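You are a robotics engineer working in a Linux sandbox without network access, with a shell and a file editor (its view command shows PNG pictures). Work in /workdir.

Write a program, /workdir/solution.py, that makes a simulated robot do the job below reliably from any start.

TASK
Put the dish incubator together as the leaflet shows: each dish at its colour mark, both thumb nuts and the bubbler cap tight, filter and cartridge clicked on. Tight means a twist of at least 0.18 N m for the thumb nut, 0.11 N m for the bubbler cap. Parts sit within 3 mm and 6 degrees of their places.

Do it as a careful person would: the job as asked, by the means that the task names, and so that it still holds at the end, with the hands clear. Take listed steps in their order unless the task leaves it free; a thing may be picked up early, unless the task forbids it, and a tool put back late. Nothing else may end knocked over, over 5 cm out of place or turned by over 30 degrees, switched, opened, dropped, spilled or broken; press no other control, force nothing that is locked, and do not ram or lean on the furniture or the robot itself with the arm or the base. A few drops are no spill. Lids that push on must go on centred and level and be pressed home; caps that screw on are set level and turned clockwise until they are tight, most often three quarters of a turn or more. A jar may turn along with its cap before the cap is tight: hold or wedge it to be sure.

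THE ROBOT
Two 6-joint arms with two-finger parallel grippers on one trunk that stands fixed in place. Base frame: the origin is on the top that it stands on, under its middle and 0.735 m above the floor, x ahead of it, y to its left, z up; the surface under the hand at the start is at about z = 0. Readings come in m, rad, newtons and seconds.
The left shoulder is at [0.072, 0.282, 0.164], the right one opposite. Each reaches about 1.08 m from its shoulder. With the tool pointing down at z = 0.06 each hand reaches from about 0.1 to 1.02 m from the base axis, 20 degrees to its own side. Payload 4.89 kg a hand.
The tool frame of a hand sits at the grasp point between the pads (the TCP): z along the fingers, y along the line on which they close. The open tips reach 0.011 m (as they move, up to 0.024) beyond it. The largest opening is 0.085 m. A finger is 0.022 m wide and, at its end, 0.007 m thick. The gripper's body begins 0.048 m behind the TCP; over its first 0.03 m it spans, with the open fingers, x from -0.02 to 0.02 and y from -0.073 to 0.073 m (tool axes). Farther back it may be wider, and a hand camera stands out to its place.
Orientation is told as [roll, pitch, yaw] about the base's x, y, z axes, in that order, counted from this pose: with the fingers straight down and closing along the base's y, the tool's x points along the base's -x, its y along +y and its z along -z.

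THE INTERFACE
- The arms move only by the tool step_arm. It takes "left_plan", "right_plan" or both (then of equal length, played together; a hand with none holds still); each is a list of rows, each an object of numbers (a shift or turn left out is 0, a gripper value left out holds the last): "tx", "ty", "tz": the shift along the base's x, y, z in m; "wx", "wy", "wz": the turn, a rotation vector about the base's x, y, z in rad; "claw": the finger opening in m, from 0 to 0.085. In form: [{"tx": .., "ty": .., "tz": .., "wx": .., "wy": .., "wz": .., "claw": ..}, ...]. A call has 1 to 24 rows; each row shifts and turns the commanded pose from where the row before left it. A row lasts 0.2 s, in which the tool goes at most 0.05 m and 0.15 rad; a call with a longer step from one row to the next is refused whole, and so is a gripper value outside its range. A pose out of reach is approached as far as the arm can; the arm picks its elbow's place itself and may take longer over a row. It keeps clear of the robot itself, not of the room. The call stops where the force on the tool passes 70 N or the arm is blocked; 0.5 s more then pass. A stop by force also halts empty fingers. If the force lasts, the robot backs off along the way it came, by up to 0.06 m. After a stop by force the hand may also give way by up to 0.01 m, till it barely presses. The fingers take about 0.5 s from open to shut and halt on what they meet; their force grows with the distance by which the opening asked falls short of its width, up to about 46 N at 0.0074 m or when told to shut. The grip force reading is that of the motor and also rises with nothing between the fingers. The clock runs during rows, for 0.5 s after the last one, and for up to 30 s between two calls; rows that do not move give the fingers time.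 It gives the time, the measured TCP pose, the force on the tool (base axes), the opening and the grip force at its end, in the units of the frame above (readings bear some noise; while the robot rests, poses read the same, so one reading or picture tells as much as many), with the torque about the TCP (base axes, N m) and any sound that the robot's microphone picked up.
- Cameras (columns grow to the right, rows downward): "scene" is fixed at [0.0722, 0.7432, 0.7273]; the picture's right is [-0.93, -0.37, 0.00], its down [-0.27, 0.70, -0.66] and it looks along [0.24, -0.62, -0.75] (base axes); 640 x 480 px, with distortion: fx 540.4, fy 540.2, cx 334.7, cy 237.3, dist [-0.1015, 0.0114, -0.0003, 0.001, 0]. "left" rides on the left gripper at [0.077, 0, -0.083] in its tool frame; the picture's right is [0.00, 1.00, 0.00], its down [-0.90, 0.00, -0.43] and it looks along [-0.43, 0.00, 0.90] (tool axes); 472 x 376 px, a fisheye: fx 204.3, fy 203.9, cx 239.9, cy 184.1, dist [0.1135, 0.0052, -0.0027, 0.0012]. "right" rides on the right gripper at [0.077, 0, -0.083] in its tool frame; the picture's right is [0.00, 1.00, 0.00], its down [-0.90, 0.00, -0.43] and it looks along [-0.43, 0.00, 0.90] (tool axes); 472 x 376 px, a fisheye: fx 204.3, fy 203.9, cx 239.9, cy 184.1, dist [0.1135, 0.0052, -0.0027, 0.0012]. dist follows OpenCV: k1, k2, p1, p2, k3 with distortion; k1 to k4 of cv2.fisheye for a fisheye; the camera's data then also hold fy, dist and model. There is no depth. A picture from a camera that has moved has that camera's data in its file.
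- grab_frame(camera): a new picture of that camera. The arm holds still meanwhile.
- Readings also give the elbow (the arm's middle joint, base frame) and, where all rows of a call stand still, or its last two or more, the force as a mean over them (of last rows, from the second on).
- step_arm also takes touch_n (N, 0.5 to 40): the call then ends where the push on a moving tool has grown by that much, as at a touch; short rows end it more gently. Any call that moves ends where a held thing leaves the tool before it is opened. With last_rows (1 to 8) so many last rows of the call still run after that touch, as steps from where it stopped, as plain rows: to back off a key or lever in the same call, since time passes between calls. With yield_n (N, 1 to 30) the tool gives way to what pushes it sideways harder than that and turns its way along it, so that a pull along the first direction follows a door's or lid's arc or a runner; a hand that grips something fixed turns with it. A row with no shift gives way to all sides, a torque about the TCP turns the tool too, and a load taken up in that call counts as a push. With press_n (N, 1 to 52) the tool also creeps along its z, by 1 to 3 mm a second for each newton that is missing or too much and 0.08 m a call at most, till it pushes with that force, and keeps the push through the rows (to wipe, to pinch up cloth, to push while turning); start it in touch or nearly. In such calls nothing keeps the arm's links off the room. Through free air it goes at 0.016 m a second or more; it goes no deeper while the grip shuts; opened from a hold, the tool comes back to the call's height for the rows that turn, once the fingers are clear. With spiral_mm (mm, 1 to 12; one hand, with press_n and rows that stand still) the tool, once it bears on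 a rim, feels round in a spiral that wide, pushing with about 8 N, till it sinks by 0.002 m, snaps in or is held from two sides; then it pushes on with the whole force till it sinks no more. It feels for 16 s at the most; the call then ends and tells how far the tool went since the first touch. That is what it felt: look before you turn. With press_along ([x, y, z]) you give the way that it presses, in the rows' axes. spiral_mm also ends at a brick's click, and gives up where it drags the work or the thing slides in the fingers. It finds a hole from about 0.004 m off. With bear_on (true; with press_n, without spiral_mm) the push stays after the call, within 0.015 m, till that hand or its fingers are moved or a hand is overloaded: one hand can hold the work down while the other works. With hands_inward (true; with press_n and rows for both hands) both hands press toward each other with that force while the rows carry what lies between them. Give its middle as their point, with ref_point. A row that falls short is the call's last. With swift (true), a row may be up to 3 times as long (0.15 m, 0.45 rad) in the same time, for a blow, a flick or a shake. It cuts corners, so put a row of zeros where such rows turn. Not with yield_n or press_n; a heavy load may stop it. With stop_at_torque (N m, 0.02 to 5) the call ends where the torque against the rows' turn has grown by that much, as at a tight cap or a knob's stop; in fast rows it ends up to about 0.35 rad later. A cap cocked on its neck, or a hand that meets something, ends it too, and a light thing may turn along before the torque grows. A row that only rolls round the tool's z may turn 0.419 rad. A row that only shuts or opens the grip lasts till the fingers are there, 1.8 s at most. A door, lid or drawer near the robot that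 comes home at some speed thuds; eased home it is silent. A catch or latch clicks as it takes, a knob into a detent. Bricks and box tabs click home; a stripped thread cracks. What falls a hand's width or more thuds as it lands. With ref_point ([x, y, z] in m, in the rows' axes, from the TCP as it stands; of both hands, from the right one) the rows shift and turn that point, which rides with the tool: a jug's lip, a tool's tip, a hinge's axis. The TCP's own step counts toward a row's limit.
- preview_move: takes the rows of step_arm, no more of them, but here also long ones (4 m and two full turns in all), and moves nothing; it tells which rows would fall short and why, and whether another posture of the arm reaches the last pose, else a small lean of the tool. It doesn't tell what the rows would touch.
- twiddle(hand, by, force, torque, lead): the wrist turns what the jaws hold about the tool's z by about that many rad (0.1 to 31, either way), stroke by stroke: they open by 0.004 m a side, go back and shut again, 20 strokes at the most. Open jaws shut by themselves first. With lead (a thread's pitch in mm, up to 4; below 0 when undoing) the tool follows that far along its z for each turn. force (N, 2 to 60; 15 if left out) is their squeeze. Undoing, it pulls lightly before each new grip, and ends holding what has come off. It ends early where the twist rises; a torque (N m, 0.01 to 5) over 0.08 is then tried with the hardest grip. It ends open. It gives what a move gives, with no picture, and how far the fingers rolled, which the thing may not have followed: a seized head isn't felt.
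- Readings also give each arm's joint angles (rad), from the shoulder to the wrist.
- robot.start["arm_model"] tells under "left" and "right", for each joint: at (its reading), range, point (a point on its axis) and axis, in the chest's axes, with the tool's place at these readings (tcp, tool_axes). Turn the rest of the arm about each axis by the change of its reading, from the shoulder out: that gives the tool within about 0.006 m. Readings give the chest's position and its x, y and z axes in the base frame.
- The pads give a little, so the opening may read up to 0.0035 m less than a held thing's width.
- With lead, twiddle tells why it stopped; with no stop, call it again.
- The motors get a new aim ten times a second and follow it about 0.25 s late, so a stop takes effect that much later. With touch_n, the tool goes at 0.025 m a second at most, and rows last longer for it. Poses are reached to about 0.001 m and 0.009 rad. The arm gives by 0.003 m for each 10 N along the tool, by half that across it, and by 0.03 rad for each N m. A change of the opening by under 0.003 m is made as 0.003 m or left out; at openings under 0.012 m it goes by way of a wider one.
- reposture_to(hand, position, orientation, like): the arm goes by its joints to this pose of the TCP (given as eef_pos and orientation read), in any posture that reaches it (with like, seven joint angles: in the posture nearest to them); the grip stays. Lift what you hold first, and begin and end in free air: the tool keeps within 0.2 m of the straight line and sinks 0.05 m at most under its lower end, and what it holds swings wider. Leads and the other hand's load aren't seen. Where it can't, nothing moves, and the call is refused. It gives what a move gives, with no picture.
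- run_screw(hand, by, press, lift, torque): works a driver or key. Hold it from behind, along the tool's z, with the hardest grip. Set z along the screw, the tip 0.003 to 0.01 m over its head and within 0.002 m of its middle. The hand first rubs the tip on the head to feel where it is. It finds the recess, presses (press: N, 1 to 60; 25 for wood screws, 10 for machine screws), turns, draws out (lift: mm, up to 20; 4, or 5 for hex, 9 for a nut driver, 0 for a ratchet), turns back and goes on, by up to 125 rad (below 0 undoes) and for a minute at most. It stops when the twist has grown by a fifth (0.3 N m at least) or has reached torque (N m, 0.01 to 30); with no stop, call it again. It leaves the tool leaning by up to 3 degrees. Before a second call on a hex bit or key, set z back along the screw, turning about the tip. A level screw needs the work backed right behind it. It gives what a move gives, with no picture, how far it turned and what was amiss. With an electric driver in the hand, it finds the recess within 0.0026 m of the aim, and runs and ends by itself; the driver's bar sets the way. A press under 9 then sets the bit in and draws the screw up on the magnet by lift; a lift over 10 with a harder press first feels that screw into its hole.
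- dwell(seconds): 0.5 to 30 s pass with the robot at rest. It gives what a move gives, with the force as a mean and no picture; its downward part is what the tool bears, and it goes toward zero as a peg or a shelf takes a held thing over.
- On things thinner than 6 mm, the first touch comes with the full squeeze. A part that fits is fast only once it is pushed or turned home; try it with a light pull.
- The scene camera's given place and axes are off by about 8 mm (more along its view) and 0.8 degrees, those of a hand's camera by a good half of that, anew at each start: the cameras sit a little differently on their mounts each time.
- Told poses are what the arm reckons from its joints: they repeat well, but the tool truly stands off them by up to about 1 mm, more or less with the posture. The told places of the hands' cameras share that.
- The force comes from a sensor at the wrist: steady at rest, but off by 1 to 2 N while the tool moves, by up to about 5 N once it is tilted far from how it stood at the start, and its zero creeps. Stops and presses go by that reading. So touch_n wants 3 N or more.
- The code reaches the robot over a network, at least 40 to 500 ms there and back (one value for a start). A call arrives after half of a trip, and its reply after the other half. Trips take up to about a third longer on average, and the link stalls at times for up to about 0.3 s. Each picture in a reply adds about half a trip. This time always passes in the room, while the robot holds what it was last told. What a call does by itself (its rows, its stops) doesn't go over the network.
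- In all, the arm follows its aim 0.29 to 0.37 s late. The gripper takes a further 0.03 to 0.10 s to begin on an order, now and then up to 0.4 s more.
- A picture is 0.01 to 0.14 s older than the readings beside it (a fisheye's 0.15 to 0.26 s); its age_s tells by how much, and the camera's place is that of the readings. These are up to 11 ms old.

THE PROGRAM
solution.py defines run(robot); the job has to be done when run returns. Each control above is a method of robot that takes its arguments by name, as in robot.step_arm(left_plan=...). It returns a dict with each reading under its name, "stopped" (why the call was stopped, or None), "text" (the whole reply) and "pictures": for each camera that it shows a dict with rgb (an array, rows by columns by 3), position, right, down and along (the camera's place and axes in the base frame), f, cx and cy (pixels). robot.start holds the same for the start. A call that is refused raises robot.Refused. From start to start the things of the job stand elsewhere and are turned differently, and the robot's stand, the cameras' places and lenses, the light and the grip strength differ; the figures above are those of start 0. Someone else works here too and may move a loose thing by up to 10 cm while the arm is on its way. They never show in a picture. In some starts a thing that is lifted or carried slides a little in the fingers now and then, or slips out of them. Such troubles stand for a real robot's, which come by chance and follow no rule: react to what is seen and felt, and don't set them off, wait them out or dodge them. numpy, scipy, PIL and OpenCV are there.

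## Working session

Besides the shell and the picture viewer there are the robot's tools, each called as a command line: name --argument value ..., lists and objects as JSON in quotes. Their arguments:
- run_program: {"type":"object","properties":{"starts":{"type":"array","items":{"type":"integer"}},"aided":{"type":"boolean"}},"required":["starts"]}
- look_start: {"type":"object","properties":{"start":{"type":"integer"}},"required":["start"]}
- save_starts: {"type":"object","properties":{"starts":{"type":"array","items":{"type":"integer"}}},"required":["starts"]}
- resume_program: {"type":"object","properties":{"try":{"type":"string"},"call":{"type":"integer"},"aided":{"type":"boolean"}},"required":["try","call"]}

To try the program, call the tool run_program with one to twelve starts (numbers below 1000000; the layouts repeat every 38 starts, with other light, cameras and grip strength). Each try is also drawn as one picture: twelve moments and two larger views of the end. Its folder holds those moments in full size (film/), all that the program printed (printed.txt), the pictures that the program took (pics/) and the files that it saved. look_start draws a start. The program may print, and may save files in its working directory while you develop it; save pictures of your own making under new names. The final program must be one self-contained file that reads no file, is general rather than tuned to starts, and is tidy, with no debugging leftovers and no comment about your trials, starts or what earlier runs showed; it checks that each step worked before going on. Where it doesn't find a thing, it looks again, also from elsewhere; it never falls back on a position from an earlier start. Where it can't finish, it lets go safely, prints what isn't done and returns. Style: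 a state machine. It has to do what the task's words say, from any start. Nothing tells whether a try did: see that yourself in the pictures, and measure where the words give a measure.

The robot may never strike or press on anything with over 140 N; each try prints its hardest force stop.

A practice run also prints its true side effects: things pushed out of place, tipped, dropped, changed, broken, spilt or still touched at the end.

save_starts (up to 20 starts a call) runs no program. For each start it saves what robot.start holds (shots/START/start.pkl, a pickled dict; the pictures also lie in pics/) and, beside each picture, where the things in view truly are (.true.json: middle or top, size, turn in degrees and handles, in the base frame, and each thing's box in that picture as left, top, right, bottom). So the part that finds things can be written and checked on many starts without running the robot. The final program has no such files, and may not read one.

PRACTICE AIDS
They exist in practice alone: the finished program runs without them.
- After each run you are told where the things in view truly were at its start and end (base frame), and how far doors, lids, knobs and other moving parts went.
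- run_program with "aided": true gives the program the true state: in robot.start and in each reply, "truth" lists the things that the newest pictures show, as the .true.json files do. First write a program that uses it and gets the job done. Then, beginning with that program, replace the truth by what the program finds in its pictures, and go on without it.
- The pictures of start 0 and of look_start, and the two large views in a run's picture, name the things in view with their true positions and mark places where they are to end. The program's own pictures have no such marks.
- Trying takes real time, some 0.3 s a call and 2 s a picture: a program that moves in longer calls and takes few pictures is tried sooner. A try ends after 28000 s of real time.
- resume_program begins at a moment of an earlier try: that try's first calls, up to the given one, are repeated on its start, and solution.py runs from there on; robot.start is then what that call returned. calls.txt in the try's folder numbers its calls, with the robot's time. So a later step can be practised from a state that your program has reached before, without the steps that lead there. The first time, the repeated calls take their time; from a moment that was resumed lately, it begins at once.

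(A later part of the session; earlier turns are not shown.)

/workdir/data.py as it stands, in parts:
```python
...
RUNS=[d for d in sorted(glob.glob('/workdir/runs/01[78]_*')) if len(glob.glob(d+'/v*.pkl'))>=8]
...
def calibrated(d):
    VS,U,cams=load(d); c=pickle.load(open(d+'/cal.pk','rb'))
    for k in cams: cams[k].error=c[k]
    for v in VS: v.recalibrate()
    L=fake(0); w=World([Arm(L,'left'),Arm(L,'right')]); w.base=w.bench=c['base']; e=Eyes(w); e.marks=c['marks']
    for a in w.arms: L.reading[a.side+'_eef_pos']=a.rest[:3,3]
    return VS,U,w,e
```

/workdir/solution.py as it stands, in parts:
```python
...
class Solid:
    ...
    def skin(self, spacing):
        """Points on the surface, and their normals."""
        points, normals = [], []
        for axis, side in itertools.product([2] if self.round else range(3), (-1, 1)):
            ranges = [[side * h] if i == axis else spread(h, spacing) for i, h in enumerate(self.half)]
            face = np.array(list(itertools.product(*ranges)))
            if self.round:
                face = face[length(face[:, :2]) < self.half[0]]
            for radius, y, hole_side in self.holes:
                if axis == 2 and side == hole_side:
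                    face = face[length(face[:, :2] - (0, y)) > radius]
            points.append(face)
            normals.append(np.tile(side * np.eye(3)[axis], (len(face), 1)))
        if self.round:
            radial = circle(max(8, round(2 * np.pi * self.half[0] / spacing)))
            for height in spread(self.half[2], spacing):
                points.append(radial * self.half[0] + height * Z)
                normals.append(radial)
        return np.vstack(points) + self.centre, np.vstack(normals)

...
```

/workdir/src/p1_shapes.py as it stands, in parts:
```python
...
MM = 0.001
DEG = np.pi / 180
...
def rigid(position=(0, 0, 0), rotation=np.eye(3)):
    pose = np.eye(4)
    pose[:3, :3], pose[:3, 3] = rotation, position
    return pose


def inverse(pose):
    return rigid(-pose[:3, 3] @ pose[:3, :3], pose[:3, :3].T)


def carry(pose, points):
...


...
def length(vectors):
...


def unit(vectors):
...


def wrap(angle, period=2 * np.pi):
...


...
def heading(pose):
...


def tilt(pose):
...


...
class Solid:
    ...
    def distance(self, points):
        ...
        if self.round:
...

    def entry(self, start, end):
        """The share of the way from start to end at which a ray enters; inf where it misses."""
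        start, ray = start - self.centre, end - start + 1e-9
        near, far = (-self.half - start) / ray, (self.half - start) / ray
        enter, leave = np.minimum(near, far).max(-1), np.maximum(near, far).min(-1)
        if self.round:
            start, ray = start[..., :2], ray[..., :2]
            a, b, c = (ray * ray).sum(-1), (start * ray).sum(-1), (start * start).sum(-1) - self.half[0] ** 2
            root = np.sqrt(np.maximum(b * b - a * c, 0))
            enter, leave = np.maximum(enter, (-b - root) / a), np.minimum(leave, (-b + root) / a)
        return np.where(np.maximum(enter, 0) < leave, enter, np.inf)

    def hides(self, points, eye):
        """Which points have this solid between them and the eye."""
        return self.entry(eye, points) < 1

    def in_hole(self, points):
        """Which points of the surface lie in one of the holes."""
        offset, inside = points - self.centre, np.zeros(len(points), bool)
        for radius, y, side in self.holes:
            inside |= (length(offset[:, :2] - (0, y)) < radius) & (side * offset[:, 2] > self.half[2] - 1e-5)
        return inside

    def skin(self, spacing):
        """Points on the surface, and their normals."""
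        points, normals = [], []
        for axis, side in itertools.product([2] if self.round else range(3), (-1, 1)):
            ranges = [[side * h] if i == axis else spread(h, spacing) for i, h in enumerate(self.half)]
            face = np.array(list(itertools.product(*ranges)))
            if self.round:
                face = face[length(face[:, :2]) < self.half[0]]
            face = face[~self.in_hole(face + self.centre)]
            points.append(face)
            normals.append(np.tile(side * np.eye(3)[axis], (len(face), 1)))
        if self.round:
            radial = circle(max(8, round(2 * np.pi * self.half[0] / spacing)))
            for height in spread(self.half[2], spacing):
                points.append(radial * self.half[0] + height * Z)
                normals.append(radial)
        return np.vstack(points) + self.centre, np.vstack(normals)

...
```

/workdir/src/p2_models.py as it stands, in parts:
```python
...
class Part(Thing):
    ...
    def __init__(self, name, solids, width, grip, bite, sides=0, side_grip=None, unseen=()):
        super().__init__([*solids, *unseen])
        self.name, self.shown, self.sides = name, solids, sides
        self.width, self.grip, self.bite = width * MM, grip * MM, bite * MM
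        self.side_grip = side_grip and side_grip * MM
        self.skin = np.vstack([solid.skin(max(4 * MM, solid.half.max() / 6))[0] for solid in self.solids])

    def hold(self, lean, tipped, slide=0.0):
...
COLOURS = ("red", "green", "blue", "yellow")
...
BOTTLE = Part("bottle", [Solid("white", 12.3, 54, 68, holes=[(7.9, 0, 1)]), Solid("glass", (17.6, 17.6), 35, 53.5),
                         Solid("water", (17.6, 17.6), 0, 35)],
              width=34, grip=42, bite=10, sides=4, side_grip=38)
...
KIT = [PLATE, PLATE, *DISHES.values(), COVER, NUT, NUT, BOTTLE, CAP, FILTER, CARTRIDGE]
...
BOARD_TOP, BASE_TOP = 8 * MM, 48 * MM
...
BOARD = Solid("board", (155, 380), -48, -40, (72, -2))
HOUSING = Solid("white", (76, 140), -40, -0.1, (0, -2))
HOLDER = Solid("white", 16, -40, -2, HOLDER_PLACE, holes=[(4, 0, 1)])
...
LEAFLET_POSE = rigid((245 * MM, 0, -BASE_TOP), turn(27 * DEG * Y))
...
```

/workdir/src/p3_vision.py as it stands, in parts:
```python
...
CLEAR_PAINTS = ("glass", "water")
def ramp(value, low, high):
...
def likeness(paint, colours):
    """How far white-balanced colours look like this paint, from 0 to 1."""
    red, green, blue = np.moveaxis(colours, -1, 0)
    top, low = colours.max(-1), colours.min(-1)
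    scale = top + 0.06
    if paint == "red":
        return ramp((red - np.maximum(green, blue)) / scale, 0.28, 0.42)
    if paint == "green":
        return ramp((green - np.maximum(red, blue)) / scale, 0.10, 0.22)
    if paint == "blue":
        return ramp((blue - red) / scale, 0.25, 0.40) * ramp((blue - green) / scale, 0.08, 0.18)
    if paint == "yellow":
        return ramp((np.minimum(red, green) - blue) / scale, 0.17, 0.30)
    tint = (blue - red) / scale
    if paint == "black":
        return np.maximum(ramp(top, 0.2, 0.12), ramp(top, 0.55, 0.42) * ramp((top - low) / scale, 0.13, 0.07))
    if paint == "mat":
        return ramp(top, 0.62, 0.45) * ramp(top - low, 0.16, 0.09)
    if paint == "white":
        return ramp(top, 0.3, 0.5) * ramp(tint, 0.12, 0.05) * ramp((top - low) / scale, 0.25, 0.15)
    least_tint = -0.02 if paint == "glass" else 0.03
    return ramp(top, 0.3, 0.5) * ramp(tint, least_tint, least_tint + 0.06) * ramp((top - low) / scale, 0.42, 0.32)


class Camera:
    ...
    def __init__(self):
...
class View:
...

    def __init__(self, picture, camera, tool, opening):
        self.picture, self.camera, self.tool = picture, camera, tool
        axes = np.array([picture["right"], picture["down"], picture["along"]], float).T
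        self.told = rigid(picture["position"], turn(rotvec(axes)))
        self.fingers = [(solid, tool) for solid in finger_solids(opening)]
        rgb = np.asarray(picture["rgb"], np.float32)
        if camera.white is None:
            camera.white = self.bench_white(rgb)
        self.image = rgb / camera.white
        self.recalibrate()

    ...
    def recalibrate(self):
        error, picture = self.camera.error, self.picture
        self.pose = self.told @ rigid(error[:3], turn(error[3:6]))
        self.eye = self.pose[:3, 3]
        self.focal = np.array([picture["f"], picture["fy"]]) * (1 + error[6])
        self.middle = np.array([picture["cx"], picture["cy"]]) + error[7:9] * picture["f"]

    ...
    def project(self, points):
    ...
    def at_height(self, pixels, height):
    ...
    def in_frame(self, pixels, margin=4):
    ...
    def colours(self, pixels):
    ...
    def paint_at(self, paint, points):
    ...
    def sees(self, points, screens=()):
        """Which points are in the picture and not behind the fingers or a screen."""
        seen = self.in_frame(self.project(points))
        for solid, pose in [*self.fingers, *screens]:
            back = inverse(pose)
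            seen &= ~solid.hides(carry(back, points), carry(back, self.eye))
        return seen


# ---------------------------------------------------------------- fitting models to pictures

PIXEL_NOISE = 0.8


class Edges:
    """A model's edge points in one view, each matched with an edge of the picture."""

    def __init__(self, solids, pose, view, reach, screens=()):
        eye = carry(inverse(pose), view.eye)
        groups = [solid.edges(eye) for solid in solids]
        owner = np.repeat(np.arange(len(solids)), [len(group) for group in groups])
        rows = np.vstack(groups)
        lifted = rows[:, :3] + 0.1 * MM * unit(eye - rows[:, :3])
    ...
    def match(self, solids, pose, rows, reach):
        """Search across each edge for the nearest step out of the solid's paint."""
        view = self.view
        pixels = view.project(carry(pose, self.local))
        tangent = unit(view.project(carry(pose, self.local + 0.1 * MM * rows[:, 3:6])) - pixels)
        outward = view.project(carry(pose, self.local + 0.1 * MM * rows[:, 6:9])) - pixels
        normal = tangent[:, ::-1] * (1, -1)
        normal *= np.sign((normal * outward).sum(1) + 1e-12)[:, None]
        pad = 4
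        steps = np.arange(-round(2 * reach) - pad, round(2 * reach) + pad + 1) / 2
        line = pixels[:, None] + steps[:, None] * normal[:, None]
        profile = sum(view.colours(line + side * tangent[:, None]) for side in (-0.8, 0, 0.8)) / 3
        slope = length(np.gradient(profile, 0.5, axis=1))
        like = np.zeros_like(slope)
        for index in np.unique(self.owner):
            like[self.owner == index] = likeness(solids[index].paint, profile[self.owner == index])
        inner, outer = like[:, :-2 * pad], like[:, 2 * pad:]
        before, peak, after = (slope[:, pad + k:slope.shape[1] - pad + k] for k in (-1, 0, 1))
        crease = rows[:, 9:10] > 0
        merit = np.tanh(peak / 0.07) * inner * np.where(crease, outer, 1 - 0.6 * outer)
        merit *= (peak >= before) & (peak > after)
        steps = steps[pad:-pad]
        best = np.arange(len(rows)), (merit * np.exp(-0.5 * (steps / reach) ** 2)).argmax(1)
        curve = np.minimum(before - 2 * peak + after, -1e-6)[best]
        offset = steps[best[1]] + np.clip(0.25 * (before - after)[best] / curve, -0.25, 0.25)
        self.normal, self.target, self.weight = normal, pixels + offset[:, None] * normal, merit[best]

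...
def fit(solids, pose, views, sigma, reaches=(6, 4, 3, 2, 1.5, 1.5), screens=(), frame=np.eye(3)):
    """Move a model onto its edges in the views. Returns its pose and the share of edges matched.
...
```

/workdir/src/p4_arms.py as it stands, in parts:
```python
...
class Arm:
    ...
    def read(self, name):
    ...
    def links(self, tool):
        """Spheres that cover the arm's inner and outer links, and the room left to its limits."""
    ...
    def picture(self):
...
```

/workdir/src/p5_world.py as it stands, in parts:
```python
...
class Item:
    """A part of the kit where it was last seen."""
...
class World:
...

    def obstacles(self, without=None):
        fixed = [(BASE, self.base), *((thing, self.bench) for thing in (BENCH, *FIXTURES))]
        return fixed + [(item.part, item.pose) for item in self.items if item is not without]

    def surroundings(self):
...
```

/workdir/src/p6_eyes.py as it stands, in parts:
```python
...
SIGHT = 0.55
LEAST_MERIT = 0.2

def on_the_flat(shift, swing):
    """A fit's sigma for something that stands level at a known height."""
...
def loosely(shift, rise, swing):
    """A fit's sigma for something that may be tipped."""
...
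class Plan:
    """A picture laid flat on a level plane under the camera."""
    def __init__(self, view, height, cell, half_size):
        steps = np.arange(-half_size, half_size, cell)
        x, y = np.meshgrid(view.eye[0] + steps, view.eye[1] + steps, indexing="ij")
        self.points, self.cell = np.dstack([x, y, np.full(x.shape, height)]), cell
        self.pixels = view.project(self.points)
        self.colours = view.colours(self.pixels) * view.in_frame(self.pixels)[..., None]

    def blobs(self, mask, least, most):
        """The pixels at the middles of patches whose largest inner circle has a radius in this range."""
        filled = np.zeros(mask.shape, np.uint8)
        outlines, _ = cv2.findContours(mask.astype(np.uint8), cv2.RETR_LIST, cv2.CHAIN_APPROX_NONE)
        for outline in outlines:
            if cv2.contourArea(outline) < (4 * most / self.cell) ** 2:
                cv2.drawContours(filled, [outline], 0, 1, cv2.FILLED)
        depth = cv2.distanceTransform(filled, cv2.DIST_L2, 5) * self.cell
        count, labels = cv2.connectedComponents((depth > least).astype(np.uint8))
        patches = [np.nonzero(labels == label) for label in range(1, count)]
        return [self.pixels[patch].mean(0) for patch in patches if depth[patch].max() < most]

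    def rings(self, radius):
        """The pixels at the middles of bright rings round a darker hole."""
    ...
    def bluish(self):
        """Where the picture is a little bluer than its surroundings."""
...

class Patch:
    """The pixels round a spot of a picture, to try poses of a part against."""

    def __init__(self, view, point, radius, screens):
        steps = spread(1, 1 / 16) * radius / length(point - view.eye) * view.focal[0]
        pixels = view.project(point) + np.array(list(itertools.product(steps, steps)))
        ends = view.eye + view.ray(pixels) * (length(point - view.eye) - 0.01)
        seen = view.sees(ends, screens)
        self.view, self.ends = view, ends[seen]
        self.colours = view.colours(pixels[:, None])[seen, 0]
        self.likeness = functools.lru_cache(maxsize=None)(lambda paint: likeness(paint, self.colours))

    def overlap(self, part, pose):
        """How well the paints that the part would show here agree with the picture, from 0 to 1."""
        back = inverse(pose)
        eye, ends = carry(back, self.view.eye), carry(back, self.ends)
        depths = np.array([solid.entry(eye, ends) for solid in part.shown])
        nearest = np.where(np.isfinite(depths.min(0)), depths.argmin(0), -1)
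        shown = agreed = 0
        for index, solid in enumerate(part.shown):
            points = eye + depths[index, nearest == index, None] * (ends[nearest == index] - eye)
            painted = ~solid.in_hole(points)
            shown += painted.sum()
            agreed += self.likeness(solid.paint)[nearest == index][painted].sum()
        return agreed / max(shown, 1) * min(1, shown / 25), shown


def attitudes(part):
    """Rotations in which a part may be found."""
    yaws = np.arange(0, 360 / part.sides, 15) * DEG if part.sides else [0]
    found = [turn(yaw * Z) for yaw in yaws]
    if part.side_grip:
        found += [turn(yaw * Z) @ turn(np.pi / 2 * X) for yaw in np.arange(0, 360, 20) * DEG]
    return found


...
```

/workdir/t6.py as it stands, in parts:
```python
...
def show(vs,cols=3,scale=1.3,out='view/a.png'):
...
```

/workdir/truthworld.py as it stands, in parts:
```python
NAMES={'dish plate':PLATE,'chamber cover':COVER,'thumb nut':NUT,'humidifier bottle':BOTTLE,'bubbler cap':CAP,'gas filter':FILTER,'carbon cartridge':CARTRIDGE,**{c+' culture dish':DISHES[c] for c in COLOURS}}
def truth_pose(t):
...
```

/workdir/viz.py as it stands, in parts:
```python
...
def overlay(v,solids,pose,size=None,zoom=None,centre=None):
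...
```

```bash
cd /workdir && python3 - <<'E'
p='src/p1_shapes.py'; s=open(p).read()
old=s[s.index("    def entry(self, start, end):"):s.index("    def skin(self, spacing):")]
new='''    def hides(self, points, eye):
        """Which points have this solid between them and the eye."""
        start, ray = eye - self.centre, points - eye + 1e-9
        near, far = (-self.half - start) / ray, (self.half - start) / ray
        enter, leave = np.minimum(near, far).max(1), np.maximum(near, far).min(1)
        if self.round:
            a, b, c = (ray[:, :2] ** 2).sum(1), ray[:, :2] @ start[:2], start[:2] @ start[:2] - self.half[0] ** 2
            root = np.sqrt(np.maximum(b * b - a * c, 0))
            enter, leave = np.maximum(enter, (-b - root) / a), np.minimum(leave, (-b + root) / a)
        return np.maximum(enter, 0) < np.minimum(leave, 1)

'''
s=s.replace(old,new)
s=s.replace("            face = face[~self.in_hole(face + self.centre)]\n","""            for radius, y, hole_side in self.holes:
                if axis == 2 and side == hole_side:
                    face = face[length(face[:, :2] - (0, y)) > radius]
""")
open(p,'w').write(s)

p='src/p2_models.py'; s=open(p).read()
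s=s.replace('''        self.skin = np.vstack([solid.skin(max(4 * MM, solid.half.max() / 6))[0] for solid in self.solids])
''','''        self.skins = [solid.skin(max(4 * MM, solid.half.max() / 6)) for solid in self.solids]
        self.skin = np.vstack([points for points, _ in self.skins])
''')
open(p,'w').write(s)

p='src/p3_vision.py'; s=open(p).read()
s=s.replace("        slope = length(np.gradient(profile, 0.5, axis=1))\n","        slope = length(np.gradient(profile ** 2, axis=1)) / (profile.mean((1, 2))[:, None] + 0.05)\n")
s=s.replace('''np.array([picture["cx"], picture["cy"]]) + error''','''np.array([picture["cx"], picture["cy"]]) - 0.5 + error''')
s=s.replace('''    def __init__(self, picture, camera, tool, opening):
        self.picture, self.camera, self.tool = picture, camera, tool''','''    def __init__(self, picture, camera, tool, opening, body=np.zeros((0, 4))):
        self.picture, self.camera, self.tool, self.body = picture, camera, tool, body''')
s=s.replace('''        seen = self.in_frame(self.project(points))
        for solid, pose in [*self.fingers, *screens]:
            back = inverse(pose)
            seen &= ~solid.hides(carry(back, points), carry(back, self.eye))
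        return seen
''','''        seen = self.in_frame(self.project(points))
        for solid, pose in [*self.fingers, *screens]:
            back = inverse(pose)
            seen &= ~solid.hides(carry(back, points), carry(back, self.eye))
        return seen

    def near_sight_of(self, point, radius, screens):
        """Those screens that may hide some of a ball round this point."""
        way, kept = point - self.eye, []
        for solid, pose in screens:
            offset = carry(pose, solid.centre) - self.eye
            if length(offset - way * np.clip(offset @ way / (way @ way), 0, 1)) < radius + length(solid.half):
                kept.append((solid, pose))
        return kept

    def shows_robot_at(self, point):
        way, offsets = point - self.eye, self.body[:, :3] - self.eye
        shares = np.clip(offsets @ way / (way @ way), 0, 1)
        return (length(offsets - shares[:, None] * way) < self.body[:, 3]).any()
''')
s+='''

def appearance(part, pose, view, screens):
    """How much of the part's near side is in sight, and how much of that has the part's paints."""
    eye, facing, seen, painted = carry(inverse(pose), view.eye), 0, 1e-9, 0
    for solid, (points, normals) in zip(part.shown, part.skins):
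        points = points + 0.1 * MM * normals
        weight = np.maximum((unit(eye - points) * normals).sum(1) - 0.2, 0)
        for other in part.shown:
            if other is not solid:
                weight[other.hides(points, eye)] = 0
        points = carry(pose, points)
        facing += weight.sum()
        weight *= view.sees(points, screens)
        seen += weight.sum()
        painted += weight @ view.paint_at(solid.paint, points)
    return seen / facing, painted / seen
'''
open(p,'w').write(s)

p='src/p6_eyes.py'; s=open(p).read()
s=s[:s.index("class Patch:")]+s[s.index("def attitudes(part):"):]
s+='''
    def find_bench(self, views):
        """Place the board, which the incubator stands on at first, and the leaflet behind it."""
        world = self.world
        world.bench = world.base
        pose, quality = fit([BOARD, HOLDER], world.base, views, on_the_flat(10 * MM, 2 * DEG),
                            screens=[(HOUSING, world.base)])
        if quality > 0.3:
            world.bench = pose
        across, ink, count = np.arange(-350, 351, 5) * MM, 0, 1e-6
        sheet = carry(world.bench @ LEAFLET_POSE, list(itertools.product([0], across, np.arange(20, 200, 4) * MM)))
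        for view in views:
            seen = view.sees(sheet).reshape(len(across), -1)
            shade = view.colours(view.project(sheet).reshape(len(across), -1, 2)).min(-1)
            busy = (np.abs(np.diff(shade, 2, axis=1)) > 0.04) & seen[:, 2:] & seen[:, :-2]
            ink, count = ink + busy.sum(1), count + seen.sum(1)
        printed = np.where(count > 10, np.minimum(ink / count, 0.2) - 0.1, 0)
        shifts = np.arange(-120, 121, 5) * MM
        world.leaflet_shift = max(shifts, key=lambda shift: printed[np.abs(across - shift) < 195 * MM].sum())

    def sightings(self, view, part, plans):
        """Spots of the picture that may show one of the part's solids: (solid, pixel)."""
        low, high = plans
        for solid in part.shown:
            least = solid.half.min() if part.side_grip else solid.half[0]
            if solid.paint == "water":
                pixels = low.blobs(low.bluish(), 0.5 * least, 2.2 * least)
            elif part is BOTTLE and solid.holes:
                pixels = high.rings((solid.half[0] + solid.holes[0][0]) / 2)
            elif solid.paint in (*COLOURS, "black") and solid.half[0] != 7 * MM:
                pixels = low.blobs(low.painted(solid.paint), 0.6 * least, 1.3 * solid.half[0] + 10 * MM)
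            else:
                pixels = []
            yield from ((solid, pixel) for pixel in pixels if not self.explained(view, solid.paint, pixel))

    def explained(self, view, paint, pixel):
        """Whether a spot of this paint belongs to the robot, the leaflet or something known."""
        world = self.world
        point = view.at_height(pixel[None], 10 * MM)
        alike = (*CLEAR_PAINTS, "white") if paint in ("water", "white") else (paint,)
        things = [(item.part.solids, item.pose) for item in world.items]
        things += [(self.face(), world.base), ([HOLDER], world.bench)]
        screens = [(solid, pose) for solids, pose in things for solid in solids if solid.paint in alike]
        screens += [(thing.solids[0], pose) for thing, pose in world.surroundings()]
        return length(point[0] - view.eye) > SIGHT or view.shows_robot_at(point[0]) or not view.sees(point, screens)[0]

    def guesses(self, view, part, solid, pixel):
        """Poses at which the part, resting on something, shows this solid at this pixel."""
        for rotation in attitudes(part):
            rise = (rotation @ solid.centre)[2] - (part.skin @ rotation[2]).min()
            points = {floor: view.at_height(pixel, floor + rise) for floor in (0, BOARD_TOP, BASE_TOP)}
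            floors = [floor for floor, point in points.items() if self.world.floor(point) == floor]
            for floor in floors or [BOARD_TOP]:
                yield rigid(points[floor] - rotation @ solid.centre, rotation)

    @staticmethod
    def judge(part, pose, views, screens, sigma, reaches):
        """Fit the part. Returns its pose and a merit that counts both its edges and its paints."""
        pose, quality = fit(part.shown, pose, views, sigma, reaches, screens)
        seen, painted = appearance(part, pose, views[-1], screens)
        return pose, quality * painted * ramp(seen, 0.3, 0.6)

    def identify(self, view, part, guesses, without=None):
        """The best of these guesses, fitted, and its merit."""
        screens = view.near_sight_of(guesses[0][:3, 3], 2 * part.bound, self.screens(without))
        rough = [self.judge(part, guess, [view], screens, on_the_flat(5 * MM, 8 * DEG), (4,)) for guess in guesses]
        rough.sort(key=lambda pair: -pair[1])
        swing = 20 * DEG if part.side_grip else 5 * DEG
        fine = [self.judge(part, pose, [view], screens, loosely(5 * MM, 2 * MM, swing), (4, 3, 2, 1.5))
                for pose, merit in rough[:3] if merit > 0.6 * rough[0][1] + 0.02]
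        return max(fine, key=lambda pair: pair[1], default=rough[0])

    def search(self, view):
        """Add to the world those missing parts that this view shows."""
        world, found = self.world, []
        plans = [Plan(view, height, 1.5 * MM, min(0.42, 1.5 * view.eye[2])) for height in (0.025, 0.075)]
        for part in dict.fromkeys(world.missing()):
            for solid, pixel in self.sightings(view, part, plans):
                guesses = list(self.guesses(view, part, solid, pixel))
                found.append((*self.identify(view, part, guesses), part, solid.paint, pixel))
        for pose, merit, part, paint, pixel in sorted(found, key=lambda each: -each[1]):
            if merit > LEAST_MERIT and part in world.missing() and not self.explained(view, paint, pixel):
                world.items.append(Item(part, pose))
        return found
'''
s=s.replace('''    def blobs(self, mask''','''    def painted(self, paint):
        return self.inside & (likeness(paint, self.colours) > 0.5)

    def blobs(self, mask''')
s=s.replace('''        self.colours = view.colours(self.pixels) * view.in_frame(self.pixels)[..., None]
''','''        self.colours, self.inside = view.colours(self.pixels), view.in_frame(self.pixels)
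''')
open(p,'w').write(s)

p='src/p5_world.py'; s=open(p).read()
s=s.replace('''    def obstacles(self, without=None):''','''    def missing(self):
        """The parts of the kit whose places are not known."""
        parts = list(KIT)
        for item in self.items:
            parts.remove(item.part)
        return parts

    def floor(self, point):
        """The height of the table, board or incubator under this point."""
        for height, solid, pose in [(BASE_TOP, HOUSING, self.base), (BOARD_TOP, BOARD, self.bench)]:
            if solid.distance(carry(inverse(pose), (*point[:2], height - MM))) <= 0:
                return height
        return 0

    def obstacles(self, without=None):''')
open(p,'w').write(s)

p='src/p3_vision.py'; s=open(p).read()
s=s.replace('''    if paint == "mat":''','''    if paint == "board":
        return ramp(top, 0.2, 0.3) * ramp(tint, 0.04, 0.09)
    if paint == "mat":''')
open(p,'w').write(s)
p='data.py'; s=open(p).read()
s=s.replace("    return VS,U,w,e","""    for v in VS: v.body=np.vstack([b for a in w.arms for b in a.links(v.tool if a.side==v.side else a.rest)[:2]])[:-4 if v.side=='right' else None]
    for v in VS:
        own,oth=w.arms if v.side=='left' else w.arms[::-1]
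        v.body=np.vstack([own.links(v.tool)[0],*oth.links(oth.rest)[:2]])
    return VS,U,w,e""")
open(p,'w').write(s)
E
python3 t5.py | cut -c1-170 | head -3
cat > t11.py <<'E'
from data import *
import sys
np.set_printoptions(precision=1,suppress=True,linewidth=200)
def compare(part,pose,U):
    best=None
    for t in U:
        if NAMES.get(t['name']) is part:
            tp=truth_pose(t); mid=Z*t['size'][2]/2
            d=carry(pose,mid)-np.array(t['centre'])
            if best is None or length(d)<length(best[0]): best=(d,t)
    if best is None: return 999,0,0,0
    d,t=best
    yaw=wrap(np.arctan2(pose[1,2],pose[0,2])-t['yaw']*DEG,np.pi/2) if t['tilt']>60 else wrap(heading(pose)-t['yaw']*DEG,np.pi/2) if part.sides else 0
    return length(d[:2])/MM,d[2]/MM,tilt(pose)/DEG-t['tilt'],yaw/DEG
if __name__=='__main__':
  for d in RUNS:
    VS,U,w,e=calibrated(d); half=[v for v in VS if v.label=='half']
    t=time.time(); e.find_bench(half+VS[:2]); L=[t for t in U if 'leaflet' in t['name']][0]
    print(d[-2:],'bench',(w.bench-w.base)[:2,3]/MM,'%.1f'%((heading(w.bench)-heading(w.base))/DEG),'leaflet %d true %d'%(w.leaflet_shift/MM,carry(inverse(w.bench),L['centre'])[1]/MM),'%.1fs'%(time.time()-t),end=' ')
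    rej=[]
    for v in half:
        t=time.time(); f=e.search(v); print('%.1fs n%d'%(time.time()-t,len(f)),end=' ')
        for pose,m,part,_,_ in f:
            it=[i for i in w.items if i.pose is pose]
            if it: it[0].m=m
            elif m>0.15: rej.append('%s %.2f(%d)'%(part.name,m,compare(part,pose,U)[0]))
    print('missing',[p.name for p in w.missing()],'low',['%s %.2f'%(i.part.name,i.m) for i in w.items if i.m<0.35])
    for i in w.items:
        c=compare(i.part,i.pose,U)
        if c[0]>3.5 or abs(c[1])>4 or abs(c[2])>10 or abs(c[3])>8: print('    BAD',i.part.name,'%.2f'%i.m,np.array(c))
    if rej: print('    rej',rej)
E
python3 t11.py
```

```text
t39 find 1.3s [ -2. -12.] | True q0.65 [0.3 0.5] 0.1 sh[ 4.7 -0.4  6.2] lens[-0.4 -0.8 -0.7] | True q0.62 [-0.6  0.7] 0.2 sh[ 1.4  3.9 -6.2] lens[-0.4 -0.5 -1. ] brgy 0.3
t49 find 1.3s [-3.  6.] | True q0.65 [-0.1  0.3] -0.4 sh[ 1.9  1.6 -8.7] lens[-1.2 -1.4 -1.4] | True q0.66 [-0.5  0.4] -0.3 sh[-0.3 -1.6  1.7] lens[-0.4 -0.1 -0.5] brgy 0
t70 find 1.3s [-5. -8.] | True q0.65 [-1.  -0.9] 0.3 sh[ 1.1  3.7 -3.1] lens[-0.4 -1.3 -0.9] | True q0.68 [-0.2 -0.4] 0.4 sh[4.4 4.4 7.7] lens[ 0.1 -1.2 -0.4] brgy 0.3s
39 bench [0.1 0.4] -0.0 leaflet -5 true -4 0.2s 5.5s n46 1.4s n13 missing [] low ['thumb nut 0.28']
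    BAD thumb nut 0.39 [375.2  45.4  96.2   0. ]
    BAD thumb nut 0.28 [468.3   5.8 100.2   0. ]
    BAD gas filter 0.49 [ 1.1 -0.5 15.5  0. ]
    rej ['thumb nut 0.27(451)', 'thumb nut 0.23(395)', 'thumb nut 0.28(366)', 'thumb nut 0.16(511)', 'thumb nut 0.28(459)', 'thumb nut 0.20(403)', 'thumb nut 0.19(369)', 'thumb nut 0.20(321)', 'bottle 0.21(252)', 'bottle 0.16(183)', 'bottle 0.17(168)', 'bottle 0.17(126)', 'bubbler cap 0.33(288)', 'cartridge 0.47(3)']
49 bench [0.5 0.4] -0.1 leaflet -50 true -57 0.1s 5.7s n50 4.5s n31 missing [] low ['thumb nut 0.30', 'thumb nut 0.24']
    BAD dish plate 0.55 [ 2.5 -3.  12.8  0.7]
    BAD dish plate 0.52 [ 3.3 -2.4 12.9 -1. ]
    BAD thumb nut 0.30 [428.3  45.2  73.7   0. ]
    BAD thumb nut 0.24 [372.4  45.6  84.1   0. ]
    BAD gas filter 0.64 [ 0.9 -0.7 12.6  0. ]
    BAD cartridge 0.57 [  2.2  -1.4  -4.4 -12.8]
    BAD bottle 0.49 [ 3.7 -2.7 -2.2 -6.1]
    rej ['yellow dish 0.22(255)', 'thumb nut 0.20(454)', 'thumb nut 0.23(395)', 'thumb nut 0.23(345)', 'thumb nut 0.17(427)', 'thumb nut 0.18(426)', 'thumb nut 0.23(346)', 'thumb nut 0.19(315)', 'thumb nut 0.20(451)', 'thumb nut 0.19(400)', 'thumb nut 0.17(385)', 'thumb nut 0.18(359)', 'bottle 0.19(703)', 'bottle 0.15(398)', 'gas filter 0.19(274)', 'bottle 0.20(384)', 'bottle 0.30(378)', 'bottle 0.22(74)', 'bottle 0.17(300)', 'bottle 0.17(407)', 'bubbler cap 0.32(161)', 'cartridge 0.21(319)', 'cartridge 0.56(2)']
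70 bench [-0.9  0.7] 0.0 leaflet -25 true -27 0.2s 6.6s n62 2.3s n22 missing ['dish plate'] low ['thumb nut 0.30', 'bottle 0.25', 'thumb nut 0.25']
    BAD thumb nut 0.30 [371.2  45.4  90.2   0. ]
    BAD bottle 0.25 [516.1   6.6  -2.4  22.9]
    BAD thumb nut 0.25 [449.9  45.9 102.3   0. ]
    BAD bubbler cap 0.73 [ 25.3  -0.1  -1.1 -42.9]
    BAD gas filter 0.66 [ 0.5 -0.7 10.7  0. ]
    BAD cartridge 0.47 [  4.6  -8.2   7.  -37.9]
    rej ['yellow dish 0.19(439)', 'thumb nut 0.18(375)', 'thumb nut 0.15(354)', 'thumb nut 0.19(367)', 'thumb nut 0.15(405)', 'thumb nut 0.16(359)', 'thumb nut 0.18(375)', 'thumb nut 0.16(402)', 'thumb nut 0.17(311)', 'thumb nut 0.17(450)', 'thumb nut 0.19(358)', 'thumb nut 0.17(433)', 'thumb nut 0.17(441)', 'gas filter 0.18(529)', 'blue dish 0.33(188)', 'yellow dish 0.16(148)', 'bubbler cap 0.16(473)', 'bubbler cap 0.15(460)', 'bubbler cap 0.36(190)', 'gas filter 0.17(146)', 'cartridge 0.21(296)', 'cartridge 0.43(0)']
38 bench [-0.6  0.1] 0.0 leaflet 0 true -2 0.1s 5.0s n45 1.9s n16 missing [] low ['bottle 0.29', 'thumb nut 0.23', 'thumb nut 0.22']
    BAD bottle 0.29 [ 10.6 -13.9  95.4 -21.5]
    BAD thumb nut 0.23 [387.7  45.6  89.3   0. ]
    BAD thumb nut 0.22 [458.3  45.7  97.1   0. ]
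    BAD cartridge 0.56 [ 4.5 -8.1 -3.7 -1.3]
    rej ['thumb nut 0.20(446)', 'thumb nut 0.20(364)', 'thumb nut 0.16(405)', 'thumb nut 0.16(397)', 'gas filter 0.34(143)', 'blue dish 0.25(211)', 'bubbler cap 0.26(196)', 'cartridge 0.51(1)']
40 bench [-0.   0.7] -0.0 leaflet -10 true -3 0.1s 6.0s n55 5.0s n55 missing [] low ['thumb nut 0.35']
    BAD dish plate 0.50 [ 3.5 -3.3  3.3 -1.5]
    BAD thumb nut 0.41 [ 2.4  5.1 77.7  0. ]
    BAD cartridge 0.40 [  1.4  -1.4   0.9 -15.8]
    BAD thumb nut 0.35 [ 3.6  5.1 78.   0. ]
    rej ['blue dish 0.18(641)', 'blue dish 0.20(640)', 'yellow dish 0.16(546)', 'yellow dish 0.21(342)', 'thumb nut 0.16(356)', 'thumb nut 0.19(218)', 'bottle 0.16(334)', 'bottle 0.19(506)', 'bottle 0.20(183)', 'bottle 0.16(466)', 'bottle 0.18(143)', 'bottle 0.17(237)', 'bottle 0.18(511)', 'bottle 0.22(405)', 'bottle 0.23(398)', 'gas filter 0.18(615)', 'gas filter 0.20(353)', 'thumb nut 0.23(167)', 'thumb nut 0.16(370)', 'thumb nut 0.18(370)', 'thumb nut 0.17(183)', 'bubbler cap 0.34(189)', 'cartridge 0.19(386)']
41 bench [-0.2  0.2] 0.0 leaflet 0 true -1 0.1s 4.7s n41 5.3s n56 missing [] low ['thumb nut 0.23', 'thumb nut 0.29']
    BAD dish plate 0.49 [ 3.8 -4.   9.1 -0.3]
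    BAD thumb nut 0.23 [246.8  45.9  87.4   0. ]
    BAD gas filter 0.49 [ 1.3 -0.5 20.1  0. ]
    rej ['yellow dish 0.16(398)', 'bottle 0.19(262)', 'bottle 0.15(288)', 'bottle 0.16(286)', 'gas filter 0.18(633)', 'gas filter 0.15(506)', 'blue dish 0.24(242)', 'yellow dish 0.24(145)', 'thumb nut 0.17(408)', 'thumb nut 0.15(395)', 'thumb nut 0.16(424)', 'thumb nut 0.17(441)', 'thumb nut 0.16(412)', 'thumb nut 0.29(3)', 'thumb nut 0.22(178)', 'bubbler cap 0.35(241)', 'gas filter 0.17(142)', 'cartridge 0.39(0)']
42 bench [0.4 0.5] -0.0 leaflet 0 true -2 0.1s 4.1s n35 3.3s n20 missing [] low ['thumb nut 0.24']
    BAD thumb nut 0.39 [481.6   5.8 100.7   0. ]
    BAD thumb nut 0.24 [380.   45.3  88.1   0. ]
    BAD bottle 0.37 [ 0.9 -0.5  1.9 -9.5]
    rej ['thumb nut 0.23(400)', 'thumb nut 0.22(458)', 'thumb nut 0.17(386)', 'thumb nut 0.16(413)', 'thumb nut 0.23(473)', 'gas filter 0.24(545)', 'gas filter 0.45(172)', 'bottle 0.25(201)', 'bottle 0.19(199)', 'bottle 0.20(207)', 'bottle 0.15(127)', 'bubbler cap 0.33(129)', 'cartridge 0.47(0)']
43 bench [-0.2  0.4] 0.0 leaflet -5 true -2 0.1s 3.5s n23 2.7s n33 missing [] low ['cartridge 0.24', 'thumb nut 0.28']
    BAD dish plate 0.61 [ 3.1 -4.5 -1.9 -0.3]
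    BAD gas filter 0.41 [421.5  -1.1 112.2   0. ]
    BAD cartridge 0.24 [861.5  -0.  -14.9  30.8]
    BAD dish plate 0.54 [ 3.8 -1.9  4.8  3.2]
    BAD thumb nut 0.46 [ 4.2 -7.9  1.7  0. ]
    BAD thumb nut 0.28 [312.5  -2.4  95.5   0. ]
    rej ['yellow dish 0.18(579)', 'yellow dish 0.21(385)', 'bottle 0.44(2)', 'bottle 0.24(234)', 'bottle 0.32(154)', 'bottle 0.19(375)', 'bottle 0.20(83)', 'bottle 0.25(190)', 'gas filter 0.18(679)', 'blue dish 0.29(246)', 'yellow dish 0.23(360)', 'thumb nut 0.21(0)', 'thumb nut 0.15(416)', 'thumb nut 0.17(424)', 'bubbler cap 0.26(227)']
44 bench [-0.8 -0.2] 0.0 leaflet -5 true -1 0.1s 4.3s n35 missing ['green dish', 'blue dish', 'yellow dish', 'bottle', 'bubbler cap', 'gas filter', 'cartridge'] low ['thumb nut 0.30', 'thumb nut 0.29']
    BAD thumb nut 0.30 [465.7   5.9  99.7   0. ]
    BAD thumb nut 0.29 [366.3  45.5  89.2   0. ]
    rej ['yellow dish 0.18(544)', 'thumb nut 0.26(386)', 'thumb nut 0.25(451)', 'thumb nut 0.20(463)', 'thumb nut 0.23(465)', 'thumb nut 0.25(458)', 'thumb nut 0.19(370)', 'thumb nut 0.22(395)', 'thumb nut 0.22(473)', 'bottle 0.15(257)', 'bottle 0.17(634)', 'bottle 0.21(548)', 'cartridge 0.18(312)']
46 bench [0.1 0.8] 0.0 leaflet 0 true -3 0.1s 5.5s n48 missing ['red dish', 'green dish', 'blue dish', 'thumb nut', 'thumb nut', 'bottle', 'bubbler cap', 'gas filter', 'cartridge'] low []
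    BAD cover 0.78 [ 5.7 -7.9  1.  -0.7]
    rej ['yellow dish 0.18(270)', 'thumb nut 0.17(376)', 'thumb nut 0.17(356)', 'bottle 0.16(686)', 'bottle 0.17(543)', 'bottle 0.15(218)', 'bottle 0.16(704)', 'bottle 0.19(781)', 'gas filter 0.39(148)', 'gas filter 0.21(257)']
47 bench [0.1 0.8] 0.1 leaflet -5 true -3 0.1s 6.2s n62 4.7s n56 missing [] low ['thumb nut 0.21']
    BAD dish plate 0.53 [ 4.6 -5.1 -3.7 -0.3]
    BAD thumb nut 0.21 [356.6  45.4  88.8   0. ]
    BAD bubbler cap 0.61 [  1.1  -0.4   0.2 -13.3]
    BAD thumb nut 0.55 [ 1.   1.4 44.3  0. ]
    rej ['thumb nut 0.19(326)', 'thumb nut 0.16(346)', 'thumb nut 0.17(365)', 'bottle 0.40(2)', 'bottle 0.19(449)', 'gas filter 0.18(653)', 'cartridge 0.20(395)', 'blue dish 0.19(207)', 'blue dish 0.20(206)', 'yellow dish 0.15(148)', 'thumb nut 0.34(2)', 'thumb nut 0.27(246)', 'thumb nut 0.25(265)', 'bubbler cap 0.36(209)', 'cartridge 0.38(1)']
48 bench [-0.2  0.4] 0.1 leaflet 5 true -3 0.1s 5.5s n44 2.7s n27 missing [] low ['gas filter 0.30', 'thumb nut 0.23']
    BAD dish plate 0.44 [ 4.  -2.6 10.5  0. ]
    BAD gas filter 0.30 [348.7  -0.9 115.5   0. ]
    BAD thumb nut 0.23 [367.5  44.7  82.9   0. ]
    BAD dish plate 0.59 [ 4.1 -2.   4.6  3.2]
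    BAD thumb nut 0.39 [ 2.7  4.8 67.9  0. ]
    BAD cartridge 0.37 [ 5.  -8.6 -0.6 -1.6]
    rej ['yellow dish 0.16(360)', 'thumb nut 0.18(366)', 'thumb nut 0.16(374)', 'thumb nut 0.19(351)', 'bottle 0.22(3)', 'bottle 0.16(60)', 'yellow dish 0.18(332)', 'thumb nut 0.30(1)', 'thumb nut 0.19(240)', 'bubbler cap 0.26(246)', 'cartridge 0.37(4)']
50 bench [0.2 0.3] 0.0 leaflet 0 true -3 0.1s 5.8s n50 1.6s n15 missing [] low ['thumb nut 0.26', 'thumb nut 0.26']
    BAD thumb nut 0.26 [394.   45.7  82.4   0. ]
    BAD thumb nut 0.26 [473.9  45.9 101.3   0. ]
    BAD bubbler cap 0.69 [ 4.6 -7.8  1.4  0. ]
    BAD gas filter 0.63 [ 0.9  0.  11.3  0. ]
    rej ['thumb nut 0.18(472)', 'thumb nut 0.21(416)', 'thumb nut 0.16(343)', 'thumb nut 0.21(366)', 'thumb nut 0.20(367)', 'thumb nut 0.21(464)', 'thumb nut 0.24(404)', 'thumb nut 0.15(336)', 'thumb nut 0.20(354)', 'thumb nut 0.21(377)', 'thumb nut 0.22(354)', 'bottle 0.18(408)', 'bottle 0.21(282)', 'bottle 0.43(0)', 'bottle 0.17(238)', 'bubbler cap 0.36(251)', 'cartridge 0.56(1)']
51 bench [0.4 1. ] -0.0 leaflet 5 true 6 0.1s 3.8s n34 1.7s n17 missing [] low ['thumb nut 0.27']
    BAD dish plate 0.55 [ 5.1 -7.8 -1.5  0.5]
    BAD thumb nut 0.36 [322.6  45.5  86.    0. ]
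    BAD thumb nut 0.27 [375.7  45.6  85.3   0. ]
    BAD bubbler cap 0.55 [1.7 0.  1.6 8.4]
    BAD cartridge 0.49 [  1.3  -1.    1.  -44. ]
    BAD gas filter 0.46 [ 1.4 -0.8 20.9  0. ]
    rej ['yellow dish 0.17(587)', 'thumb nut 0.18(299)', 'thumb nut 0.23(435)', 'thumb nut 0.24(355)', 'thumb nut 0.21(345)', 'thumb nut 0.21(373)', 'thumb nut 0.19(444)', 'thumb nut 0.25(437)', 'bottle 0.17(367)', 'bottle 0.45(1)', 'bottle 0.17(320)', 'bottle 0.18(346)', 'bubbler cap 0.15(686)', 'gas filter 0.17(656)', 'bubbler cap 0.31(122)', 'cartridge 0.49(1)']
```

```bash
cd /workdir && python3 - <<'E'
p='src/p6_eyes.py'; s=open(p).read()
old=s[s.index("            points = {floor:"):s.index("    @staticmethod\n    def judge")]
new='''            for floor in (BASE_TOP, BOARD_TOP, 0):
                point = view.at_height(pixel, floor + rise)
                if self.world.floor(point) >= floor:
                    yield rigid(point - rotation @ solid.centre, rotation)
                    if floor < BASE_TOP:
                        break

'''
s=s.replace(old,new)
old=s[s.index("        swing = 20 * DEG if"):s.index("    def search(self")]
new='''        best = rough[0][0], 0.0
        for pose, _ in rough[:3] if rough[0][1] > LEAST_MERIT / 3 else ():
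            level = self.judge(part, pose, [view], screens, on_the_flat(5 * MM, 15 * DEG), (4, 3, 2, 1.5))
            swing = 30 * DEG if part.side_grip else 6 * DEG
            pose, merit = self.judge(part, level[0], [view], screens, loosely(5 * MM, 3 * MM, swing), (3, 2, 1.5))
            best = max(best, level, (pose, merit - 0.12), key=lambda pair: pair[1])
        return best

'''
s=s.replace(old,new)
s=s.replace('''        alike = (*CLEAR_PAINTS, "white") if paint in ("water", "white") else (paint,)
''','''        alike = (*CLEAR_PAINTS, "white") if paint in ("water", "white") else (paint, "mat")
''')
s=s.replace('''    def search(self, view):
        """Add to the world those missing parts that this view shows."""
        world, found = self.world, []
        plans = [Plan(view, height, 1.5 * MM, min(0.42, 1.5 * view.eye[2])) for height in (0.025, 0.075)]
        for part in dict.fromkeys(world.missing()):
            for solid, pixel in self.sightings(view, part, plans):
                guesses = list(self.guesses(view, part, solid, pixel))
                found.append((*self.identify(view, part, guesses), part, solid.paint, pixel))
        for pose, merit, part, paint, pixel in sorted(found, key=lambda each: -each[1]):
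            if merit > LEAST_MERIT and part in world.missing() and not self.explained(view, paint, pixel):
''','''    def search(self, views):
        """Add to the world those missing parts that the views show."""
        world, found = self.world, []
        for view in views if world.missing() else ():
            plans = [Plan(view, height, 1.5 * MM, min(0.42, 1.5 * view.eye[2])) for height in (0.025, 0.075)]
            for part in dict.fromkeys(world.missing()):
                for solid, pixel in self.sightings(view, part, plans):
                    guesses = list(self.guesses(view, part, solid, pixel))
                    found.append((*self.identify(view, part, guesses), part, view, solid.paint, pixel))
        for pose, merit, part, view, paint, pixel in sorted(found, key=lambda each: -each[1]):
            if merit > LEAST_MERIT and part in world.missing() and not self.explained(view, paint, pixel):
''')
s=s.replace("LEAST_MERIT = 0.2","LEAST_MERIT = 0.3")
open(p,'w').write(s)
p='src/p3_vision.py'; s=open(p).read()
s=s.replace('''        merit = np.tanh(peak / 0.07) * inner * np.where(crease, outer, 1 - 0.6 * outer)
''','''        strict = np.array([0.6 if solid.paint in ("white", *CLEAR_PAINTS) else 0.9 for solid in solids])
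        merit = np.tanh(peak / 0.07) * inner * np.where(crease, outer, 1 - strict[self.owner, None] * outer)
''')
open(p,'w').write(s)
p='t11.py'; s=open(p).read()
old=s[s.index("    rej=[]"):]
new='''    t=time.time(); f=e.search(half); print('%.1fs n%d'%(time.time()-t,len(f)),end=' ')
    for pose,m,part,v,_,_ in f:
        it=[i for i in w.items if i.pose is pose]; c=compare(part,pose,U)
        if it: it[0].m=m; it[0].v=v
        if c[0]>15 and m>0.24: false.append((m,overlay(v,part.shown,pose,45),'%s %s %.2f'%(d[-2:],part.name,m)))
    print('missing',[p.name for p in w.missing()] if len(half)>1 else '-')
    for i in w.items:
        c=compare(i.part,i.pose,U)
        if c[0]>3.5 or abs(c[1])>4 or abs(c[2])>10 or abs(c[3])>8 or i.m<0.4:
            print('    BAD',i.part.name,'%.2f'%i.m,np.array(c)); bad.append((overlay(i.v,i.part.shown,i.pose),'%s %s %.2f'%(d[-2:],i.part.name,i.m)))
  false.sort(key=lambda x:-x[0]); bad=bad[:18]; bad+=[x[1:] for x in false[:30-len(bad)]]
  sheet([b[0] for b in bad],6,labels=[b[1] for b in bad])
'''
s=s.replace(old,new).replace("if __name__=='__main__':\n","if __name__=='__main__':\n  false=[];bad=[]\n")
open(p,'w').write(s)
E
python3 t11.py | cut -c1-200
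```

```text
39 bench [0.1 0.4] -0.0 leaflet -5 true -4 0.1s 10.3s n81 missing []
    BAD dish plate 0.39 [ 0.2 -0.5  0.   0.1]
49 bench [0.5 0.4] -0.1 leaflet -50 true -57 0.1s 8.7s n62 missing []
    BAD cartridge 0.56 [  1.1  -0.9   1.5 -15.3]
    BAD dish plate 0.39 [ 2.9 -4.3 12.9  1. ]
    BAD bottle 0.38 [ 4.5 -3.9 -2.1 -5.5]
70 bench [-0.9  0.7] 0.0 leaflet -25 true -27 0.2s 8.0s n60 missing ['dish plate', 'bottle']
    BAD bubbler cap 0.71 [ 25.4  -0.   -0.  -42.9]
    BAD cartridge 0.45 [  0.8  -0.2   0.  -36. ]
38 bench [-0.6  0.1] 0.0 leaflet 0 true -2 0.1s 8.0s n57 missing []
    BAD cartridge 0.51 [ 4.6 -8.2 -0.  -1.7]
    BAD bottle 0.51 [ 0.6 -0.   0.  -9.2]
    BAD thumb nut 0.42 [ 1.5  5.5 90.   0. ]
    BAD dish plate 0.37 [ 2.1 -0.5  0.  -0.4]
40 bench [-0.   0.7] -0.0 leaflet -10 true -3 0.1s 10.8s n68 missing []
    BAD dish plate 0.38 [ 3.3 -0.5  0.  -1.1]
    BAD cartridge 0.38 [  1.2  -0.2   0.  -15.8]
    BAD thumb nut 0.36 [1.2 0.  0.  0. ]
    BAD thumb nut 0.31 [ 3.6  5.5 90.   0. ]
41 bench [-0.2  0.2] 0.0 leaflet 0 true -1 0.1s 7.9s n57 missing ['thumb nut', 'thumb nut']
    BAD cartridge 0.39 [ 0.6 -0.2  0.   3.4]
    BAD bottle 0.37 [ 0.3 -0.   0.  -2.8]
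42 bench [0.3 0.5] -0.0 leaflet 0 true -2 0.1s 8.4s n59 missing []
    BAD dish plate 0.37 [ 3.7 -0.5  0.   0.5]
    BAD bottle 0.36 [  0.4  -0.    0.  -12.5]
    BAD thumb nut 0.36 [0.4 0.  0.  0. ]
43 bench [-0.2  0.4] 0.0 leaflet -5 true -2 0.2s 9.7s n62 missing ['thumb nut']
    BAD thumb nut 0.45 [ 3.2  5.5 90.   0. ]
    BAD dish plate 0.44 [ 4.4 -6.5 -9.   0.8]
    BAD dish plate 0.39 [ 4.1 -0.5  0.   0. ]
    BAD cartridge 0.34 [ 0.7 -0.2 -0.   2.9]
44 bench [-0.7 -0.2] 0.0 leaflet -5 true -1 0.1s 3.5s n28 missing -
46 bench [0.1 0.8] 0.0 leaflet 0 true -3 0.1s 3.7s n25 missing -
    BAD dish plate 0.39 [ 0.5 -0.5  0.   0.2]
47 bench [0.1 0.8] 0.1 leaflet -5 true -3 0.2s 8.8s n57 missing []
    BAD bubbler cap 0.60 [  0.8  -0.    0.  -13.4]
    BAD thumb nut 0.55 [ 1.2  1.5 46.   0. ]
    BAD cartridge 0.38 [ 0.9 -0.2  0.  -0.1]
    BAD dish plate 0.36 [ 5.2 -6.5 -7.   0.6]
    BAD thumb nut 0.32 [ 2.5  5.5 90.   0. ]
48 bench [-0.2  0.4] 0.1 leaflet 5 true -3 0.2s 9.5s n63 missing ['thumb nut']
    BAD cartridge 0.36 [ 4.6 -8.2 -0.  -1.8]
    BAD thumb nut 0.35 [ 3.   5.5 90.   0. ]
    BAD dish plate 0.31 [ 3.  -0.5  0.   2.7]
50 bench [0.2 0.3] 0.0 leaflet 0 true -3 0.1s 8.4s n60 missing []
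51 bench [0.4 1. ] -0.0 leaflet 5 true 6 0.2s 8.6s n61 missing []
    BAD bubbler cap 0.51 [ 1.7 -0.   0.   8.1]
    BAD cartridge 0.47 [  1.3  -0.2  -0.  -44.4]
    BAD dish plate 0.42 [ 4.8 -6.5 -6.   1.4]
```

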